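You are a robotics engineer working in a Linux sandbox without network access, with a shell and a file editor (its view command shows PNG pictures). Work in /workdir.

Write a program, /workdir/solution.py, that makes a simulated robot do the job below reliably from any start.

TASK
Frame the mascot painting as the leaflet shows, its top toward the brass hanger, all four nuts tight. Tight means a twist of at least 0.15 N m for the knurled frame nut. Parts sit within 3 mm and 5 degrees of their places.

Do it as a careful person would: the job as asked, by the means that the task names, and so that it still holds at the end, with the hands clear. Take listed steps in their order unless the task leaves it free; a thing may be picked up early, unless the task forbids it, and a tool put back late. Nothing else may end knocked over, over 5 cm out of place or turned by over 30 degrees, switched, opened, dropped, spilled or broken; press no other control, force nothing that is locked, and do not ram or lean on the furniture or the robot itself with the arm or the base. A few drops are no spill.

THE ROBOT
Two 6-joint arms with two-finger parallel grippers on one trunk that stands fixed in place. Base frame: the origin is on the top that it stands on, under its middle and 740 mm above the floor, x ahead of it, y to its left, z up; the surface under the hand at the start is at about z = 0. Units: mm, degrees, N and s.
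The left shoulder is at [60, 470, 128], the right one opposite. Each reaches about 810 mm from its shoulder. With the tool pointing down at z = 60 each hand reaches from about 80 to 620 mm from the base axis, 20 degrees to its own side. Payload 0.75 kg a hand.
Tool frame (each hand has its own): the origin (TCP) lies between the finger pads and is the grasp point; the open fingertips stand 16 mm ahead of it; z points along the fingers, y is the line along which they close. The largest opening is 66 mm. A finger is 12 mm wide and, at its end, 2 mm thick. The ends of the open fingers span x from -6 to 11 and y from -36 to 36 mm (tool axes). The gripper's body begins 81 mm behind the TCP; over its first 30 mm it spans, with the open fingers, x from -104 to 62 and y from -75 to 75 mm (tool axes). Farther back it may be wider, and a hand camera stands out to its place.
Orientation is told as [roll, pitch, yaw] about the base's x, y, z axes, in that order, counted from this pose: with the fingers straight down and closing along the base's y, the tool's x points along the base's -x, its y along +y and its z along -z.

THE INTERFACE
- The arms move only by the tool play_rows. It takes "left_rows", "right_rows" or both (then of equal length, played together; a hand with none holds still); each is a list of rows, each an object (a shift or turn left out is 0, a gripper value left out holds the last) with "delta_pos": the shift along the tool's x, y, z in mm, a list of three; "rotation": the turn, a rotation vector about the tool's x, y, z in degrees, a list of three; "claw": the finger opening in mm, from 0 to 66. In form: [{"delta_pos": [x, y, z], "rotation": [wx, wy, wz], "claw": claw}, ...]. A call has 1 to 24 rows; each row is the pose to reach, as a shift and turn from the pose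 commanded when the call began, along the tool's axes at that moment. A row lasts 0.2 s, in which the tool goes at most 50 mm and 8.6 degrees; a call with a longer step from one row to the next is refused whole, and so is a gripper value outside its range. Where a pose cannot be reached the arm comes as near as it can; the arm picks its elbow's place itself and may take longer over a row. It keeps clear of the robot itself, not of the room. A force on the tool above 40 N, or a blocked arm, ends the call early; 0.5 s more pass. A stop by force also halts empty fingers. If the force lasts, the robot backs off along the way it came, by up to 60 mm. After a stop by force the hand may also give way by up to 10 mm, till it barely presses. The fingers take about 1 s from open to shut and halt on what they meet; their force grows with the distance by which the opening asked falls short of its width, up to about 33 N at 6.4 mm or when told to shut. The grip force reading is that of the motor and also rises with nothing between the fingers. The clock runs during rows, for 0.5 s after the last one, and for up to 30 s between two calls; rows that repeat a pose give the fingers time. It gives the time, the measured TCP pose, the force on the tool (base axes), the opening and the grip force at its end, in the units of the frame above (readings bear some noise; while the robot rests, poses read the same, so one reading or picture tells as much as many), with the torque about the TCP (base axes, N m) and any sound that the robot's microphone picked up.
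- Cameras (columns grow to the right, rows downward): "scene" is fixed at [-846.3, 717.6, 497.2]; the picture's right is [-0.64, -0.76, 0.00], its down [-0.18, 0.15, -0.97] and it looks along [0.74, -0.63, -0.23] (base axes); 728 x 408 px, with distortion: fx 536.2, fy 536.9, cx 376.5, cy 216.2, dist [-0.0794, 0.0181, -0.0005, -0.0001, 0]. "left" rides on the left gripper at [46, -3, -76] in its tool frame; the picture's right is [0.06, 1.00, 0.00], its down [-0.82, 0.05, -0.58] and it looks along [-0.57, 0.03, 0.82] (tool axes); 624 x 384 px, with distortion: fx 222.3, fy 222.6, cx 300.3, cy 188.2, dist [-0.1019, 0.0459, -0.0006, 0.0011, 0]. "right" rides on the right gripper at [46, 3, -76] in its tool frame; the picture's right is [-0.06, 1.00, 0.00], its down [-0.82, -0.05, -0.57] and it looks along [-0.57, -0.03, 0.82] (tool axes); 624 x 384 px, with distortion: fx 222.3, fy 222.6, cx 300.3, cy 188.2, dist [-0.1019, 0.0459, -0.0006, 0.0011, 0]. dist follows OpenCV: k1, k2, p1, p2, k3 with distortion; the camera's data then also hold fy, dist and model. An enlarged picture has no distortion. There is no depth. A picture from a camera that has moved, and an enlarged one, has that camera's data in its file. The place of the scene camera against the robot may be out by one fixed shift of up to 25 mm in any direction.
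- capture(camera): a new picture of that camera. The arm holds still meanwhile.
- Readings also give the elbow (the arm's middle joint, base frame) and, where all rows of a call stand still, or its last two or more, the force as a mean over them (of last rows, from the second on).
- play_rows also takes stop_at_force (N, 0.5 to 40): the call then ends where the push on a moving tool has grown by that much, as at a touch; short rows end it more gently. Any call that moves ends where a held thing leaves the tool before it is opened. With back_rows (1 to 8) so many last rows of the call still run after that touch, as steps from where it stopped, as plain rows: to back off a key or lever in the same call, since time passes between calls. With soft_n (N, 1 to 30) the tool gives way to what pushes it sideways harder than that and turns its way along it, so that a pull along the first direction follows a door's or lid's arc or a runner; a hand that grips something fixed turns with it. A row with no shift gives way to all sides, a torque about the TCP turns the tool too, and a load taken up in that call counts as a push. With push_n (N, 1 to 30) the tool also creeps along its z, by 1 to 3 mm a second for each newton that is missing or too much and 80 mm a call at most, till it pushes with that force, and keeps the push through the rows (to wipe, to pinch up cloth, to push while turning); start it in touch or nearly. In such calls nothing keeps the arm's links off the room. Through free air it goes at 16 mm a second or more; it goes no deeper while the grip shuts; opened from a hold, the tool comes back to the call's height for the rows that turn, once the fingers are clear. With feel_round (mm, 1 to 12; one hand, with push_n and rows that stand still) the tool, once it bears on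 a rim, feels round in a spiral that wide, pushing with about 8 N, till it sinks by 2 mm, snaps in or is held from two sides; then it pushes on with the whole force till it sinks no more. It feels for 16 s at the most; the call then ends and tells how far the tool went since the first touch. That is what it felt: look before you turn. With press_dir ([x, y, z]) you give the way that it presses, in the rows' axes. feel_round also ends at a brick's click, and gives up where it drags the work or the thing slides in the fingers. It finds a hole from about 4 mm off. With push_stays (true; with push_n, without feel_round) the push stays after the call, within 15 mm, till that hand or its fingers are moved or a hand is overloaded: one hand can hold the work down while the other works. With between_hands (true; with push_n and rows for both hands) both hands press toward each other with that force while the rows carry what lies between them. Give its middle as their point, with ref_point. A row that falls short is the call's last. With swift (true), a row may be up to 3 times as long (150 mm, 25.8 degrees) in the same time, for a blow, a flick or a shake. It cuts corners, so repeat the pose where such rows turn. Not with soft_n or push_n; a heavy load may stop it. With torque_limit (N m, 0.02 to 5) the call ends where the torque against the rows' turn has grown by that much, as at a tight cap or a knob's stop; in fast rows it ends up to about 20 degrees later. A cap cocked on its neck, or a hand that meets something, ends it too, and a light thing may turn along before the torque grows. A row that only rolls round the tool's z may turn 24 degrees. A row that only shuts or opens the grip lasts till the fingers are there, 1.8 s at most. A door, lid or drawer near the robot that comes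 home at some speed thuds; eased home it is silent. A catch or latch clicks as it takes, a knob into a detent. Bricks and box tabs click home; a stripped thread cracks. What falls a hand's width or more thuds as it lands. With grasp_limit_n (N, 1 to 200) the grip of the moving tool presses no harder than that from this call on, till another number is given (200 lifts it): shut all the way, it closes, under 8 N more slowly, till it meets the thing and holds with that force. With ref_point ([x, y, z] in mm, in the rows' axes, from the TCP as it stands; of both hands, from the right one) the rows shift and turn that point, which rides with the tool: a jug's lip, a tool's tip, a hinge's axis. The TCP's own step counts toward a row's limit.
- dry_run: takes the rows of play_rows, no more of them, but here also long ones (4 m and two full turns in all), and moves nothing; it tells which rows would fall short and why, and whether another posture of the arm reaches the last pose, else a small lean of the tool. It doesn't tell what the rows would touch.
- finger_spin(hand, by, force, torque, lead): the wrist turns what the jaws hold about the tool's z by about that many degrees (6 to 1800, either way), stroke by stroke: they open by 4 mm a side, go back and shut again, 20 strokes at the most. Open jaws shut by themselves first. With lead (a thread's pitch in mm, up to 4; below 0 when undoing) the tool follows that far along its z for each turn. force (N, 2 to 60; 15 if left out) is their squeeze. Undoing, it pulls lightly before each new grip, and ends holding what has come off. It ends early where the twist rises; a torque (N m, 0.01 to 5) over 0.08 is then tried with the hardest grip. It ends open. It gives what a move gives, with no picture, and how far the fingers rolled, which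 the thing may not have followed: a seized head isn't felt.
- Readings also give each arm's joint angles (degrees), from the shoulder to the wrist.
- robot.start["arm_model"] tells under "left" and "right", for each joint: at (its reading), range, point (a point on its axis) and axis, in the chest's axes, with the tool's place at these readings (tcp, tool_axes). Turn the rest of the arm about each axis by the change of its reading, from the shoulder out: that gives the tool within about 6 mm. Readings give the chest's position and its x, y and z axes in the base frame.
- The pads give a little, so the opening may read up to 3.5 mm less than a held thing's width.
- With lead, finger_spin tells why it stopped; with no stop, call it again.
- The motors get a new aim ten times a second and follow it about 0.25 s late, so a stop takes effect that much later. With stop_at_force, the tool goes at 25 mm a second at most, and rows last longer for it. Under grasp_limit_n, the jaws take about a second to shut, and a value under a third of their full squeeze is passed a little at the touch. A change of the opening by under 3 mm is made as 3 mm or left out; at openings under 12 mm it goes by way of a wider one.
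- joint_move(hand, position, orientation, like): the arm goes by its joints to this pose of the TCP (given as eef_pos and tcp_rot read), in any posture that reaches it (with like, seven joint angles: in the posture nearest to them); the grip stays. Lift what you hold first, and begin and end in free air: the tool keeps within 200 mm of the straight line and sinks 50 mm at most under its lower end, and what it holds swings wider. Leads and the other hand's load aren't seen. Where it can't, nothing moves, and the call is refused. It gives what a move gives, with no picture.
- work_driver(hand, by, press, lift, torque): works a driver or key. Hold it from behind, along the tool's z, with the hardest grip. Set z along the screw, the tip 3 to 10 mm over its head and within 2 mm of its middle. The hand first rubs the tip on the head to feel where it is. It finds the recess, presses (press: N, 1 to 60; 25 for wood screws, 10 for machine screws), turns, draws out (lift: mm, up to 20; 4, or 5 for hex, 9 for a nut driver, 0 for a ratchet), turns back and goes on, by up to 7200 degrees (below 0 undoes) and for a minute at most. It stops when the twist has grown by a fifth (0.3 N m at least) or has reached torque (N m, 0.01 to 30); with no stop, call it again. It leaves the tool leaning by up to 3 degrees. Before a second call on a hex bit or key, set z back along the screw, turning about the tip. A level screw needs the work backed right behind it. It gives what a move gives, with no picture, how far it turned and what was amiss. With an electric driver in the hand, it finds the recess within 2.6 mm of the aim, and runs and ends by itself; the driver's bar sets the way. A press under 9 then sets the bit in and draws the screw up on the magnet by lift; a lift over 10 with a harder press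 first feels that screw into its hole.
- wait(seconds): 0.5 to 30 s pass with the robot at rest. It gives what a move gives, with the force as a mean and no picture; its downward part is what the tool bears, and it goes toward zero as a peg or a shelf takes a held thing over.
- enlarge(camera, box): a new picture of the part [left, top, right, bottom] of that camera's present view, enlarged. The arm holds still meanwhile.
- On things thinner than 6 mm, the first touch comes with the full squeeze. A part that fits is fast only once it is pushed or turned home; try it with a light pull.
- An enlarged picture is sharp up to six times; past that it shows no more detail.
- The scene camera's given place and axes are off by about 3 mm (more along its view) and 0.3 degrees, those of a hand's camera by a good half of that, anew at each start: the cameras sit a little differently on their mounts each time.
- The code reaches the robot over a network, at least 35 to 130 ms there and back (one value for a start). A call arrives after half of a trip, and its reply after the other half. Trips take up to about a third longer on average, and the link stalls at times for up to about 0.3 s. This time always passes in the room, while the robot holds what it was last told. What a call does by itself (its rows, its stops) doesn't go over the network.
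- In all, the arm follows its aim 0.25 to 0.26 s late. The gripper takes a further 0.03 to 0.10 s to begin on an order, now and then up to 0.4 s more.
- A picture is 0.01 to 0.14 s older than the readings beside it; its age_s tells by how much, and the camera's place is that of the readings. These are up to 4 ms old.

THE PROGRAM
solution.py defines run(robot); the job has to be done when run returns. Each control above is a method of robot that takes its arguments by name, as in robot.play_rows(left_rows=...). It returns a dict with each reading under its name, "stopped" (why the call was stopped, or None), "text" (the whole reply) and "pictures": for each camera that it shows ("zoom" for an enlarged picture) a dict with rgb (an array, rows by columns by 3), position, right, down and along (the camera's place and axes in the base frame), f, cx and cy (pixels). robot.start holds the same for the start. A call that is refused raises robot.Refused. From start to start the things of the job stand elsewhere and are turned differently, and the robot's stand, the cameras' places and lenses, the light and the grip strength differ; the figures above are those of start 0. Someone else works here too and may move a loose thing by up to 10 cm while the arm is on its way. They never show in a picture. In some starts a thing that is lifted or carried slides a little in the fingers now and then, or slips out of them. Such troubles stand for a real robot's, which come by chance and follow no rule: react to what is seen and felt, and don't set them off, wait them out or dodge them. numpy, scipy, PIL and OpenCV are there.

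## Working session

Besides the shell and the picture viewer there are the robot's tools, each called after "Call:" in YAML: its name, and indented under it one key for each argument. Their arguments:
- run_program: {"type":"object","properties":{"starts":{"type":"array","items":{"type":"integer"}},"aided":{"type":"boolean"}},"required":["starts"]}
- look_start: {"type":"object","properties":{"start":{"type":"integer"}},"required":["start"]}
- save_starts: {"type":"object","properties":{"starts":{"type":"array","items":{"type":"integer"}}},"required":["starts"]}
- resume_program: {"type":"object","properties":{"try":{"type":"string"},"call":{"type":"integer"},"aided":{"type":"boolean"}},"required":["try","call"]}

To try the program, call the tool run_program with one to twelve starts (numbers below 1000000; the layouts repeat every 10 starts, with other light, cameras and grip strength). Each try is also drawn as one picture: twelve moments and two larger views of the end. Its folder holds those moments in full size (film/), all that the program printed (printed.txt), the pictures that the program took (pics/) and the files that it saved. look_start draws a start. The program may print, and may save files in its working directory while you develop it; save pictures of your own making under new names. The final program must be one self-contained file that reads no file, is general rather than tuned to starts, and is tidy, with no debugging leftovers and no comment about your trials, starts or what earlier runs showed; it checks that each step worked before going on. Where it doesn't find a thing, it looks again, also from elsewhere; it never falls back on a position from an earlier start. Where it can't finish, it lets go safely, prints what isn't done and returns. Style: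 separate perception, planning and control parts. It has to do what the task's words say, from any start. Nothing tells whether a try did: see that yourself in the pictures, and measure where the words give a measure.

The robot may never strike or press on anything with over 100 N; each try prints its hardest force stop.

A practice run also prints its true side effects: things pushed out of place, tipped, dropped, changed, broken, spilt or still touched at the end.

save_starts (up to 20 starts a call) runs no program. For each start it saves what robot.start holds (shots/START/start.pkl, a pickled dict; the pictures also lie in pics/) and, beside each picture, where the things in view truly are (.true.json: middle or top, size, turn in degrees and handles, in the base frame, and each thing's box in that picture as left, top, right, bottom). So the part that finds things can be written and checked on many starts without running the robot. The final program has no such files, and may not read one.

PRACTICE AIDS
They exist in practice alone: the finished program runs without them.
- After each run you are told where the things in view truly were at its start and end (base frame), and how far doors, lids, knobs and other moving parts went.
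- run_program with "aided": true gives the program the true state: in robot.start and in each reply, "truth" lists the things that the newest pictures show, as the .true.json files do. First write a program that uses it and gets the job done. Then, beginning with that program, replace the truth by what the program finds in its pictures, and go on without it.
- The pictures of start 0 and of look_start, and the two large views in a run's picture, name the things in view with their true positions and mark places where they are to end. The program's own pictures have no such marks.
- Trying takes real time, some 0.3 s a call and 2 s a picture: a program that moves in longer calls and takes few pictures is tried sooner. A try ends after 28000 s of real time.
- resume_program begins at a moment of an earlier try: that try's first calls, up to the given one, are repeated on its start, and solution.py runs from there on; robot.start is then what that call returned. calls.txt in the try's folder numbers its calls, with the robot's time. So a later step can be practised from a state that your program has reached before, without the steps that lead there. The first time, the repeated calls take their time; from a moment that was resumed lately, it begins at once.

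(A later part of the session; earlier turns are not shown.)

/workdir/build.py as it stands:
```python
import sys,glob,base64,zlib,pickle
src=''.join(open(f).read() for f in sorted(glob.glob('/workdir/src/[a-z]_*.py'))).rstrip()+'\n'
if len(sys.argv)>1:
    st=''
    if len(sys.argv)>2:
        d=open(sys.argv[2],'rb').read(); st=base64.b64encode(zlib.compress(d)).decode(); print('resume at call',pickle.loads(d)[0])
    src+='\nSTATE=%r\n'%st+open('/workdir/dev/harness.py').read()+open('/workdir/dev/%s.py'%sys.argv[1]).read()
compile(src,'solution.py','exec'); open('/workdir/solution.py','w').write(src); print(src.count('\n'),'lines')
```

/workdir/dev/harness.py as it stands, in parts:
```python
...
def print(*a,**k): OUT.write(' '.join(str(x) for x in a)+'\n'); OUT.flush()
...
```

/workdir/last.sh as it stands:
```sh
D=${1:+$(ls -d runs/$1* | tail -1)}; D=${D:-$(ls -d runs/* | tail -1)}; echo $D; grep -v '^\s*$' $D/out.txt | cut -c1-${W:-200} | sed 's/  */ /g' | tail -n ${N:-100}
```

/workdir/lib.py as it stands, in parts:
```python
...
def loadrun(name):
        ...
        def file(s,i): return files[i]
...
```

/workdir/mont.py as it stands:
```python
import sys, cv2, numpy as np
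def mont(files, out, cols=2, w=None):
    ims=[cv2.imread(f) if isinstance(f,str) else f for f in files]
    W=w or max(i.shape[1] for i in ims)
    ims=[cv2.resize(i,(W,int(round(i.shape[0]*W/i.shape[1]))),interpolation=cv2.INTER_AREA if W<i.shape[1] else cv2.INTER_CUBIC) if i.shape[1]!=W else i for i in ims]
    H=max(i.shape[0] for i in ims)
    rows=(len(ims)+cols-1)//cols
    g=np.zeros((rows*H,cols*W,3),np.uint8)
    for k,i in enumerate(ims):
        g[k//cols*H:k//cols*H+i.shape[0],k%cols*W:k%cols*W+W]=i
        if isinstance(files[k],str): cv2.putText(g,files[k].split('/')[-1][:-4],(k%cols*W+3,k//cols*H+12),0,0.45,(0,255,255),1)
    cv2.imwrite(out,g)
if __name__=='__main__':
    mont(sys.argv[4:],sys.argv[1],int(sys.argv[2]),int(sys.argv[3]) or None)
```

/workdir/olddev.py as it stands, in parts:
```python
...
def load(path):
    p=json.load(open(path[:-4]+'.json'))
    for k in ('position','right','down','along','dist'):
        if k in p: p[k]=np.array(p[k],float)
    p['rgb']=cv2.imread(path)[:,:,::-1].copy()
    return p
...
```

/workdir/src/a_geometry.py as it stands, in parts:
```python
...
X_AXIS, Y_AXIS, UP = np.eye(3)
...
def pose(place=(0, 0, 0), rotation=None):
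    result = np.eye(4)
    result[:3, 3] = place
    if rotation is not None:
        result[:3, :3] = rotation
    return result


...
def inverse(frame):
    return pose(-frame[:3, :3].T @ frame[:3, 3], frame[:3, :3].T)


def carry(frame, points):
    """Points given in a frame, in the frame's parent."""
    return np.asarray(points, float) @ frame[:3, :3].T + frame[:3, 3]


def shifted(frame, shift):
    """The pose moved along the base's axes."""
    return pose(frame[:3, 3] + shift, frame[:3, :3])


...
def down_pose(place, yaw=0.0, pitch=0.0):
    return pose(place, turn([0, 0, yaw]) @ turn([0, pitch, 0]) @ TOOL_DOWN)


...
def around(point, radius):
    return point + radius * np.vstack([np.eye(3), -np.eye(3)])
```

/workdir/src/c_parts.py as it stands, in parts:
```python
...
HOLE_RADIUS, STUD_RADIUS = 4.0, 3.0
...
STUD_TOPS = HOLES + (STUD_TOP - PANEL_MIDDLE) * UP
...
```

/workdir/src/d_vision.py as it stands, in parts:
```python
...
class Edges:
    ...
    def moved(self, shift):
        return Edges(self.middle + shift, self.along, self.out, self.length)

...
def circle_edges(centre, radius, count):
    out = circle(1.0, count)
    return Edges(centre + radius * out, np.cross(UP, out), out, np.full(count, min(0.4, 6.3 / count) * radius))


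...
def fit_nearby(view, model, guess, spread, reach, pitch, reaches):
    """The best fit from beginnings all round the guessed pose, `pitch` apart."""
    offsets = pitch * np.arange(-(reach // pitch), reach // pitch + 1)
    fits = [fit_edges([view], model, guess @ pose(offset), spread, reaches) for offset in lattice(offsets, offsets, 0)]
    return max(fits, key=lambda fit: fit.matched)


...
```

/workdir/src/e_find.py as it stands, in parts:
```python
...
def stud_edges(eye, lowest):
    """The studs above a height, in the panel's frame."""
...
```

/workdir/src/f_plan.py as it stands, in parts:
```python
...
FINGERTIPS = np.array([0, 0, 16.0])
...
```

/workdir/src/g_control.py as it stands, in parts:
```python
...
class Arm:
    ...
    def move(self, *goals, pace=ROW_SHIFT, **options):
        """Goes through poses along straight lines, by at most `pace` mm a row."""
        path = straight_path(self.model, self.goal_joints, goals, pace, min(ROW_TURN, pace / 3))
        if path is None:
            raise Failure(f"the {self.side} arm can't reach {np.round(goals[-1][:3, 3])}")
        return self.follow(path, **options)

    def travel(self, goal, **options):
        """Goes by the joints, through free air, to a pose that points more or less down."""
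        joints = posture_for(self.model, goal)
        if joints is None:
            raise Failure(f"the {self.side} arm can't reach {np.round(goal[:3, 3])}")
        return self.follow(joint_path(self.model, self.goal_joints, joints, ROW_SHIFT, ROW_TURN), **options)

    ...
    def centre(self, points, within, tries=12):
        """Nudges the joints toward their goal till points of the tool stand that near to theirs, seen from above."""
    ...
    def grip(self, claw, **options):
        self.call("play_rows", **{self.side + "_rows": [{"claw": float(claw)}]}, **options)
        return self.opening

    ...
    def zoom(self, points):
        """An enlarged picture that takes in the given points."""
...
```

```bash
cd /workdir && cat > t7.py <<'EOF'
from lib import *
st,log,V=loadrun('033_start8'); v=V[80]; print(V.file(80),V.meta[80]['opening'])
px=(np.array([[943,417],[954,483],[1175,403],[1177,470]])-[840,258])*624/420
rays=np.c_[(px-v.centre)/v.focal,np.ones(4)]@V.meta[80]['mount'][:3,:3].T; e=V.meta[80]['mount'][:3,3]
print(e+rays*(16-e[2])/rays[:,2:])
st,log,V=loadrun('033_start5')
for i,(n,k,r) in enumerate(log):
    if 'left the tool' in (r.get('stopped') or ''):
        for n,k,r in log[i-2:i+2]: print(n,len(k.get('right_rows',[])),r['time_s'],r['right_eef_pos'],r['right_joint angles'][-1],r['right_grip_width'],r['right_contact_force'],r['right_ft_torque'])
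for s in (1,3,5,6,8):
    st,log,V=loadrun('033_start%d'%s); o=[]
    for i,(n,k,r) in enumerate(log):
        if isinstance(r,dict) and 'torque grew' in (r.get('stopped') or ''):
            a='right' if 'right_rows' in k else 'left'; o.append((k['torque_limit'],int(abs(k[a+'_rows'][0]['rotation'][2])),r[a+'_ft_torque'][2],r[a+'_grip_width']))
    print(s,o)
EOF
python3 t7.py
```

```text
/workdir/runs/033_start8/pics/316_zoom.png 30.0
[[  8.31 -14.11  16.  ]
 [ -1.34 -14.11  16.  ]
 [  8.38  15.98  16.  ]
 [ -1.23  16.43  16.  ]]
play_rows 1 961.8 [221.7, -38.4, 89.6] -140.9 20.5 [-1.0, -1.4, 0.1] [0.22, -0.04, -0.03]
play_rows 24 972.7 [221.6, -38.4, 89.9] 90.9 20.2 [-1.1, -3.0, -0.3] [0.17, -0.02, 0.17]
play_rows 7 975.5 [221.7, -37.2, 90.8] 159.4 0.0 [-0.2, 0.2, -1.2] [0.06, 0.0, 0.05]
joint_move 0 976.3 [221.7, -37.5, 91.4] 159.4 0.0 [-1.7, -4.5, -1.0] [0.08, -0.05, -0.05]
1 [(0.15, 9, -0.14, 19.5), (0.2, 2, 0.0, 19.7)]
3 [(0.15, 9, -0.1, 19.7)]
5 [(0.15, 9, -0.21, 19.4), (0.2, 2, -0.14, 19.4), (0.15, 9, -0.26, 19.4), (0.2, 2, -0.18, 19.4)]
6 [(0.15, 9, -0.25, 19.4), (0.2, 2, -0.18, 19.6)]
8 [(0.15, 9, -0.23, 19.5), (0.2, 2, -0.14, 19.5), (0.15, 9, -0.22, 19.5), (0.2, 2, -0.1, 19.6), (0.15, 9, -0.17, 19.5), (0.2, 2, -0.17, 19.6)]
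```

```bash
cd /workdir && cat > dev/x10.py <<'EOF'
def experiment(job):
    R=job.right; top=STUD_TOPS[1]
    R.travel(down_pose(carry(job.panel,top)+60*UP,90))
    for deep in (4,12):
      for x in (-12,-10,-8,-6,-4,4,6,8,10,12):
        G=down_pose(carry(job.panel,top)+(16-deep)*UP,90)@pose([-x,0,0])
        R.move(shifted(G,25*UP),G,pace=12,claw=24); R.centre(FINGERTIPS,.7,4)
        def where():
            v=R.zoom(around(carry(job.panel,top),25)); m=lambda eye:[(stud_edges(eye + top, 70).moved(-top) + circle_edges(np.zeros(3), STUD_RADIUS - 1, 10), None)]
            f=fit_nearby(v,m,job.panel@pose(top),[2,2,.01,.01,.01,.01],4,2,(1.5,1,.5)); job.panel=f.frame@pose(-top); return carry(inverse(v.tool),f.frame[:3,3]).round(1)
        a=where(); w=R.grip(0); R.grip(24); print(deep,x,a,w,where())
EOF
python3 build.py x10 runs/033_start8/ck_cal.pkl
```

```text
resume at call 42
1869 lines
```

Call:
resume_program:
  try: "033_start8"
  call: 42
  aided: true

```text
start 8: the program ran to its end; ended at 74 s after 4 calls; force stops 0; side effects: none; picture: runs/036_start8/film.png
truly, at the start (base frame, mm): mascot painting middle [129.0, 222.0, 86.0], turned 5.0 degrees; cream window mount middle [121.0, 318.0, 86.0], turned 5.0 degrees; clear acrylic pane middle [125.0, 270.0, 86.0], turned 5.0 degrees; red picture frame middle [205.0, -176.0, 6.0], turned -87.0 degrees; knurled frame nut middle [76.0, -33.0, 7.0], turned -95.0 degrees; knurled frame nut middle [28.0, -83.0, 7.0], turned -82.0 degrees; knurled frame nut middle [13.0, -257.0, 7.0], turned -64.0 degrees; knurled frame nut middle [-7.0, -307.0, 7.0], turned -80.0 degrees; slotted sheet stand middle [125.0, 268.0, 13.0], turned -85.0 degrees; frame back panel middle [174.0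, 50.0, 61.0], turned -90.0 degrees; leaflet middle [473.0, -22.0, 133.0], turned -108.0 degrees
truly, at the end (base frame, mm): mascot painting middle [129.0, 222.0, 86.0], turned 5.0 degrees; cream window mount middle [121.0, 318.0, 86.0], turned 5.0 degrees; clear acrylic pane middle [125.0, 270.0, 86.0], turned 5.0 degrees; red picture frame middle [205.0, -176.0, 6.0], turned -87.0 degrees; knurled frame nut middle [76.0, -33.0, 7.0], turned -95.0 degrees; knurled frame nut middle [28.0, -83.0, 7.0], turned -82.0 degrees; knurled frame nut middle [13.0, -257.0, 7.0], turned -64.0 degrees; knurled frame nut middle [-7.0, -307.0, 7.0], turned -80.0 degrees; frame back panel middle [174.0, 50.0, 61.0], turned -90.0 degrees; leaflet middle [473.0, -22.0, 133.0], turned -108.0 degrees; slotted sheet stand middle [125.0, 268.0, 13.0], turned -85.0 degrees
```

```bash
cd /workdir; W=100 sh last.sh
```

```text
runs/036_start8
Traceback (most recent call last):
 File "solution.py", line 1855, in run
 experiment(job)
 ~~~~~~~~~~^^^^^
 File "solution.py", line 1869, in experiment
 a=where(); w=R.grip(0); R.grip(24); print(deep,x,a,w,where())
 File "solution.py", line 1868, in where
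 f=fit_nearby(v,m,job.panel@pose(top),[2,2,.01,.01,.01,.01],4,2,(1.5,1,.5)); job.panel=f.frame@po
 
AttributeError: 'View' object has no attribute 'tool'
END t 74.0 calls 46 views 1 cpu 1
```

```bash
cd /workdir && sed -i 's/inverse(v.tool)/inverse(R.tool)/' dev/x10.py && python3 build.py x10 runs/033_start8/ck_cal.pkl
```

```text
resume at call 42
1869 lines
```

Call:
resume_program:
  try: "033_start8"
  call: 42
  aided: true

```text
start 8: the program ran to its end; ended at 220 s after 135 calls; force stops 0; side effects: none; picture: runs/037_start8/film.png
truly, at the start (base frame, mm): mascot painting middle [129.0, 222.0, 86.0], turned 5.0 degrees; cream window mount middle [121.0, 318.0, 86.0], turned 5.0 degrees; clear acrylic pane middle [125.0, 270.0, 86.0], turned 5.0 degrees; red picture frame middle [205.0, -176.0, 6.0], turned -87.0 degrees; knurled frame nut middle [76.0, -33.0, 7.0], turned -95.0 degrees; knurled frame nut middle [28.0, -83.0, 7.0], turned -82.0 degrees; knurled frame nut middle [13.0, -257.0, 7.0], turned -64.0 degrees; knurled frame nut middle [-7.0, -307.0, 7.0], turned -80.0 degrees; slotted sheet stand middle [125.0, 268.0, 13.0], turned -85.0 degrees; frame back panel middle [174.0, 50.0, 61.0], turned -90.0 degrees; leaflet middle [473.0, -22.0, 133.0], turned -108.0 degrees
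truly, at the end (base frame, mm): mascot painting middle [129.0, 222.0, 86.0], turned 5.0 degrees; cream window mount middle [121.0, 318.0, 86.0], turned 5.0 degrees; clear acrylic pane middle [125.0, 270.0, 86.0], turned 5.0 degrees; red picture frame middle [205.0, -176.0, 6.0], turned -87.0 degrees; knurled frame nut middle [76.0, -33.0, 7.0], turned -95.0 degrees; knurled frame nut middle [28.0, -83.0, 7.0], turned -82.0 degrees; knurled frame nut middle [13.0, -257.0, 7.0], turned -64.0 degrees; knurled frame nut middle [-7.0, -307.0, 7.0], turned -80.0 degrees; frame back panel middle [172.0, 49.0, 61.0], turned -92.0 degrees; leaflet middle [473.0, -22.0, 133.0], turned -108.0 degrees; slotted sheet stand middle [125.0, 268.0, 13.0], turned -85.0 degrees
```

```bash
cd /workdir && W=100 sh last.sh
```

```text
runs/037_start8
4 -12 [-12.8 0.9 12.8] 0.0 [-12.9 1. 12.8]
4 -10 [-8.9 -0.7 12.7] 0.0 [-8.2 -0.1 12.5]
4 -8 [-8.2 -0.7 13.2] 0.0 [-7.8 -0.2 13.1]
4 -6 [-5.7 0.8 11.4] 0.0 [-6.5 0.2 11. ]
4 -4 [-4.8 -0.2 13.2] 0.0 [-7.1 -0. 13.4]
4 4 [ 4.6 -0.8 12.2] 4.9 [ 5.2 -0.4 12.2]
4 6 [ 6.1 -0.3 11.9] 4.9 [ 6.5 0.7 11.9]
4 8 [ 7.6 0.4 11.9] 4.8 [ 8.3 1.1 12.8]
4 10 [10.1 0.8 12.5] 0.0 [13.1 0.5 12.5]
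4 12 [11.7 -0.1 11.2] 0.0 [12. 0.5 11.4]
12 -12 [-13. -0.9 4.1] 0.0 [-12.5 -0.4 4.2]
12 -10 [-9.7 0.3 4.8] 0.0 [-9.8 0.9 4.8]
12 -8 [-8.1 0.5 4. ] 0.0 [-10.1 1.2 4.3]
12 -6 [-5.4 -0.3 3.7] 3.6 [-5.4 0.4 3.9]
12 -4 [-4.8 0.5 3.9] 3.6 [-5.4 -0.5 4.3]
12 4 [ 4.9 -0.1 4.2] 4.9 [5.6 1.2 4.2]
12 6 [6.3 0.6 4.1] 4.9 [6.4 0.5 4.1]
12 8 [7. 0.2 2.9] 4.9 [7.7 0. 3.3]
12 10 [ 9.8 -0.4 3.8] 0.0 [14.1 0.5 4.3]
12 12 [11.7 -1.3 4.7] 0.0 [13.5 0.9 4.7]
END t 219.8 calls 177 views 40 cpu 8
```

```bash
cd /workdir && cat > moves.py <<'EOF'
import pickle,glob,sys,numpy as np
for d in sorted(sum([glob.glob('runs/'+a+'*') for a in sys.argv[1:]],[])):
    st,log,views=pickle.load(open(d+'/log.pkl','rb')); seen={}; out=[]; t=0
    for r in [st]+[e[2] for e in log]:
        if not isinstance(r,dict): continue
        t=r.get('time_s',t)
        for x in r.get('truth') or []:
            c=np.array(x['centre']); n=x['name'].split()[0]; L=seen.setdefault(n,[])
            if n=='knurled':
                if c[2]<12 and not any(np.linalg.norm(c-p)<6 for p,_ in L):
                    L.append((c,t))
                    if len(L)>4: out.append('nut new %s t%d tilt%d'%(c.astype(int),t,x['tilt']))
            elif n in('frame','slotted','leaflet') or n=='red' and c[2]<8:
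                if L and np.linalg.norm(c-L[-1][0])>7: out.append('%s %s>%s t%d-%d'%(n,L[-1][0][:2].astype(int),c[:2].astype(int),L[-1][1],t))
                L.append((c,t))
    print(d[5:],'; '.join(out))
EOF
python3 moves.py 033 035
```

```text
033_start0 
033_start1 red [ 226 -224]>[ 227 -249] t78-81; red [ 227 -249]>[ 268 -300] t325-327; frame [185  40]>[195  35] t834-836
033_start2 red [ 195 -246]>[ 179 -255] t83-85; red [ 180 -254]>[ 177 -262] t355-360
033_start3 red [ 189 -242]>[ 198 -253] t79-81; frame [176  49]>[184  58] t618-625
033_start4 red [ 215 -186]>[ 283 -233] t76-78
033_start5 red [ 214 -183]>[ 165 -167] t77-80; frame [175  46]>[178  33] t972-975
033_start6 nut new [ 132 -367    7] t654 tilt0; nut new [ 125 -358    7] t655 tilt0
033_start7 red [ 206 -265]>[ 272 -297] t77-82
033_start8 red [ 205 -175]>[ 171 -167] t83-86
033_start9 red [ 193 -263]>[ 194 -275] t326-330
035_start2 frame [174 -50]>[174 -47] t83-85; frame [174 -47]>[171 -38] t85-87; frame [171 -38]>[173 -40] t89-91; red [ 197 -245]>[ 242 -279] t96-98
035_start3 
035_start9 frame [174 -50]>[172 -48] t82-84; frame [172 -48]>[172 -44] t84-86; frame [171 -44]>[170 -42] t122-124; frame [170 -42]>[170 -44] t124-126; frame [170 -43]>[169 -40] t141-143; frame [169 -40]>[168 -43] t143-146
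```

```bash
cd /workdir && wc -l src/*.py dev/*.py && cat src/a_geometry.py src/b_kinematics.py src/c_parts.py
```

```text
   127 src/a_geometry.py
   105 src/b_kinematics.py
    52 src/c_parts.py
   340 src/d_vision.py
   278 src/e_find.py
   203 src/f_plan.py
   183 src/g_control.py
   508 src/i_job.py
    62 dev/harness.py
    13 dev/x1.py
    11 dev/x10.py
    25 dev/x2.py
    25 dev/x3.py
    19 dev/x4.py
    23 dev/x5.py
     9 dev/x6.py
    21 dev/x7.py
    16 dev/x8.py
     5 dev/x9.py
     2 dev/xa.py
  2027 total
"""Frames the mascot painting: painting, mount, pane and frame go over the four studs of the back
panel in the leaflet's order, and the four knurled nuts are screwed down on them.

Units are mm, degrees, N and s. A pose is a 4 x 4 matrix in the base frame.
"""
from contextlib import suppress
from itertools import islice, product

import cv2
import numpy as np
from scipy.ndimage import gaussian_filter1d
from scipy.optimize import least_squares
from scipy.spatial.transform import Rotation

# ======================================================================================
# Geometry
# ======================================================================================

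X_AXIS, Y_AXIS, UP = np.eye(3)
TOOL_DOWN = np.diag([-1.0, 1.0, -1.0])


class Failure(Exception):
    """A step of the job can't be done."""


class Dropped(Failure):
    """A hand has lost what it held."""


def unit(v):
    v = np.asarray(v, float)
    return v / np.maximum(np.linalg.norm(v, axis=-1, keepdims=True), 1e-12)


def turn(vector):
    """Rotation matrix of a rotation vector."""
    return cv2.Rodrigues(np.radians(np.asarray(vector, float)))[0]


def turn_of(matrix):
    """Rotation vector of a rotation matrix or a pose."""
    return Rotation.from_matrix(matrix[:3, :3]).as_rotvec(degrees=True)


def pose(place=(0, 0, 0), rotation=None):
    result = np.eye(4)
    result[:3, 3] = place
    if rotation is not None:
        result[:3, :3] = rotation
    return result


def flat_pose(place, yaw):
    return pose(place, turn([0, 0, yaw]))


def yaw_of(frame):
    return np.degrees(np.arctan2(frame[1, 0], frame[0, 0]))


def levelled(frame, height):
    return flat_pose(np.r_[frame[:2, 3], height], yaw_of(frame))


def angle_between(a, b):
    return np.degrees(np.arccos(np.clip(unit(a) @ unit(b), -1, 1)))


def inverse(frame):
    return pose(-frame[:3, :3].T @ frame[:3, 3], frame[:3, :3].T)


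def carry(frame, points):
    """Points given in a frame, in the frame's parent."""
    return np.asarray(points, float) @ frame[:3, :3].T + frame[:3, 3]


def shifted(frame, shift):
    """The pose moved along the base's axes."""
    return pose(frame[:3, 3] + shift, frame[:3, :3])


def swung(frame, point, vector):
    """The pose turned about a point by a rotation vector in the base's axes."""
    return pose(point, turn(vector)) @ shifted(frame, -np.asarray(point))


def step(six):
    """Pose made of a shift and a rotation vector."""
    return pose(six[:3], turn(six[3:]))


def step_between(first, second):
    """Shift and rotation vector from one pose to another, in the axes of the first."""
    change = inverse(first) @ second
    return np.r_[change[:3, 3], turn_of(change)]


def tool_pose(place, pointing, side):
    """Tool at a place, its z along `pointing` and its x (the camera's side) toward `side`."""
    z = unit(pointing)
    y = unit(np.cross(z, side))
    return pose(place, np.stack([np.cross(y, z), y, z], 1))


def down_pose(place, yaw=0.0, pitch=0.0):
    return pose(place, turn([0, 0, yaw]) @ turn([0, pitch, 0]) @ TOOL_DOWN)


def rectangle(half, z=0.0):
    return np.array([[-half[0], -half[1], z], [half[0], -half[1], z],
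                     [half[0], half[1], z], [-half[0], half[1], z]], float)


def box(half, low, high):
    return np.vstack([rectangle(half, low), rectangle(half, high)])


def lattice(xs, ys, zs):
    return np.stack(np.meshgrid(xs, ys, zs), -1).reshape(-1, 3).astype(float)


def around(point, radius):
    return point + radius * np.vstack([np.eye(3), -np.eye(3)])


# ======================================================================================
# Arm model
# ======================================================================================

JOINTS = [0, 1, 3, 4, 5, 6]
# Spread of what calibration finds: joint offsets, give of joints 2 to 5 under weight
# (degrees per N m) and the camera's shift and turn on its mount.
ERROR_SPREAD = np.r_[1.5, 1.5, 1.5, 3, 3, 2, 0.2, 0.3, 0.5, 0.5, 1.2, 1.2, 1.5, 0.25, 0.25, 0.25]
ERROR_MEAN = np.zeros(16)
JOINT_PLAY = np.array([0.06, 0.04, 0.04, 0.1, 0.1, 0.1])


class ArmModel:
    """Kinematics of one arm: as its motors read it, and as calibration says that it truly is."""

    def __init__(self, start, side):
        model = start["arm_model"][side]
        chest = pose(start["chest position"], Rotation.from_matrix(np.transpose(start["chest axes"])).as_matrix())
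        axes = Rotation.from_matrix(np.transpose(model["tool_axes"])).as_matrix()
        self.rest = np.array(model["at"])[JOINTS]
        self.limits = np.array(model["range"])[JOINTS]
        self.points = carry(chest, np.array(model["point"])[JOINTS])
        self.axes = unit(np.array(model["axis"])[JOINTS]) @ chest[:3, :3].T
        self.tool = chest @ pose(model["tcp"], axes)
        self.clockwise = np.sign(self.axes[5] @ self.tool[:3, 2])
        picture = start["pictures"][side]
        self.read_mount = inverse(self.tool) @ camera_pose(picture)
        self.lens = {"matrix": np.array([[picture["f"], 0, picture["cx"]], [0, picture.get("fy", picture["f"]), picture["cy"]], [0, 0, 1]]),
                     "dist": np.array(picture.get("dist", np.zeros(5)), float), "size": np.array(picture["rgb"].shape[1::-1])}
        self.errors = np.zeros(len(ERROR_SPREAD))

    def chain(self, joints):
        """The tool's pose, and a point on each joint's axis with the axis' direction."""
        frame, points, axes = np.eye(4), np.empty((6, 3)), np.empty((6, 3))
        for i in range(6):
            points[i] = frame[:3, :3] @ self.points[i] + frame[:3, 3]
            axes[i] = frame[:3, :3] @ self.axes[i]
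            rotation = turn(self.axes[i] * (joints[i] - self.rest[i]))
            frame = frame @ pose(self.points[i] - rotation @ self.points[i], rotation)
        return frame @ self.tool, points, axes

    def read_pose(self, joints):
        return self.chain(joints)[0]

    def rolled(self, joints, roll):
        """The joints with the last one at an angle that is counted the way a nut is tightened."""
        return np.r_[joints[:5], self.clockwise * roll]

    def solve(self, goal, near):
        """Joint angles near the given ones that put the tool at the goal, or None."""
        joints = np.array(near, float)
        for _ in range(50):
            tool, points, axes = self.chain(joints)
            miss = np.r_[goal[:3, 3] - tool[:3, 3], 3 * turn_of(goal[:3, :3] @ tool[:3, :3].T)]
            if np.abs(miss).max() < 2e-3:
                return joints
            slope = np.vstack([np.radians(np.cross(axes, tool[:3, 3] - points)).T, 3 * axes.T])
            change = np.linalg.solve(slope.T @ slope + 1e-3 * np.eye(6), slope.T @ miss)
            joints += change * min(1.0, 15 / np.abs(change).max())
        return None

    def refine(self, tool, joints):
        """Joint angles to a finer step than they are read, from the tool's pose."""
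        fine = self.solve(tool, joints)
        return joints if fine is None or np.abs(fine - joints).max() > 1.5 else fine

    def weight_torques(self, joints):
        """Rough torque of the arm's own weight on joints 2 to 5."""
        tool, points, axes = self.chain(joints)
        weights = [(points[2], 7.0, 2), (points[3], 6.0, 3), (carry(tool, [0, 0, -110]), 8.0, 5)]
        return np.array([sum(axes[j] @ np.cross(at - points[j], -force * UP)
                             for at, force, beyond in weights if j < beyond) for j in range(1, 5)]) / 1000

    def joint_errors(self, joints, errors=None, torques=None):
        errors = self.errors if errors is None else errors
        torques = self.weight_torques(joints) if torques is None else torques
        return errors[:6] + np.r_[0, errors[6:10] * torques, 0]

    def true_pose(self, joints, errors=None, torques=None):
        return self.read_pose(joints + self.joint_errors(joints, errors, torques))

    def slope(self, joints, point):
        """How far a point of the tool goes for a degree of each joint."""
        tool, points, axes = self.chain(joints + self.joint_errors(joints))
        return np.radians(np.cross(axes, carry(tool, point) - points)).T

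    def mount(self, errors=None):
        """The camera's pose in the tool's frame."""
        return self.read_mount @ step((self.errors if errors is None else errors)[10:])

    def joints_for(self, goal, near):
        """The readings at which the tool is truly at the goal, or None if it can't be."""
        true = self.solve(goal, near)
        if true is None:
            return None
        joints = true - self.joint_errors(true - self.errors[:6])
        inside = (joints > self.limits[:, 0] + 1) & (joints < self.limits[:, 1] - 1)
        return joints if inside.all() else None


def camera_pose(picture):
    axes = np.stack([picture["right"], picture["down"], picture["along"]], 1)
    return pose(picture["position"], Rotation.from_matrix(axes).as_matrix())


# ======================================================================================
# The parts
# ======================================================================================
# A part's frame has its origin in its middle, x toward its top, y to its left, z out of its face.

HALF = np.array([80.0, 100.0])
HOLES = rectangle((66.0, 86.0))
HOLE_RADIUS, STUD_RADIUS = 4.0, 3.0
PANEL_MIDDLE, PANEL_TOP, STUD_TOP = 46.0, 52.0, 81.0
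RISER_HALF = (68.0, 88.0)
NUT_RADIUS, NUT_HEIGHT, NUT_BORE = 10.9, 13.0, 3.3
NUT_WIDTHS = (17.5, 23.0)
STAND_HALF, STAND_FLOOR, STAND_TOP = 70.0, 6.0, 26.0
SLOTS = (-48.0, 0.0, 48.0)
RAIL_FROM, RAIL_TO = 2.2, 10.2


class Plate:
    """A flat part: its thickness, its colour class, and half the size of its window or picture."""

    def __init__(self, name, thickness, colour, window=None, picture=None):
        self.name, self.thickness, self.colour = name, thickness, colour
        self.window, self.picture = window, picture


PANEL = Plate("back panel", 12.0, "panel")
PAINTING = Plate("painting", 3.0, "pale", picture=(49.5, 67.0))
MOUNT = Plate("mount", 2.5, "pale", window=(44.0, 60.0))
PANE = Plate("pane", 3.0, None)
FRAME = Plate("frame", 12.0, "red", window=(52.0, 72.0))
SHEETS = (PAINTING, MOUNT, PANE)
LAYERS = SHEETS + (FRAME,)


def seat_height(part):
    """Height of a layer's underside in the finished stack."""
    return PANEL_TOP + sum(layer.thickness for layer in LAYERS[:LAYERS.index(part)])


def face_height(part):
    return PANEL_TOP if part is PANEL else seat_height(part) + part.thickness


STACK_TOP = face_height(FRAME)
STUD_TOPS = HOLES + (STUD_TOP - PANEL_MIDDLE) * UP


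def in_slot(slot):
    """Pose of a sheet in the stand, whose x runs along the slots."""
    return tool_pose([0, slot, STAND_FLOOR + HALF[0]], -Y_AXIS, UP)
```

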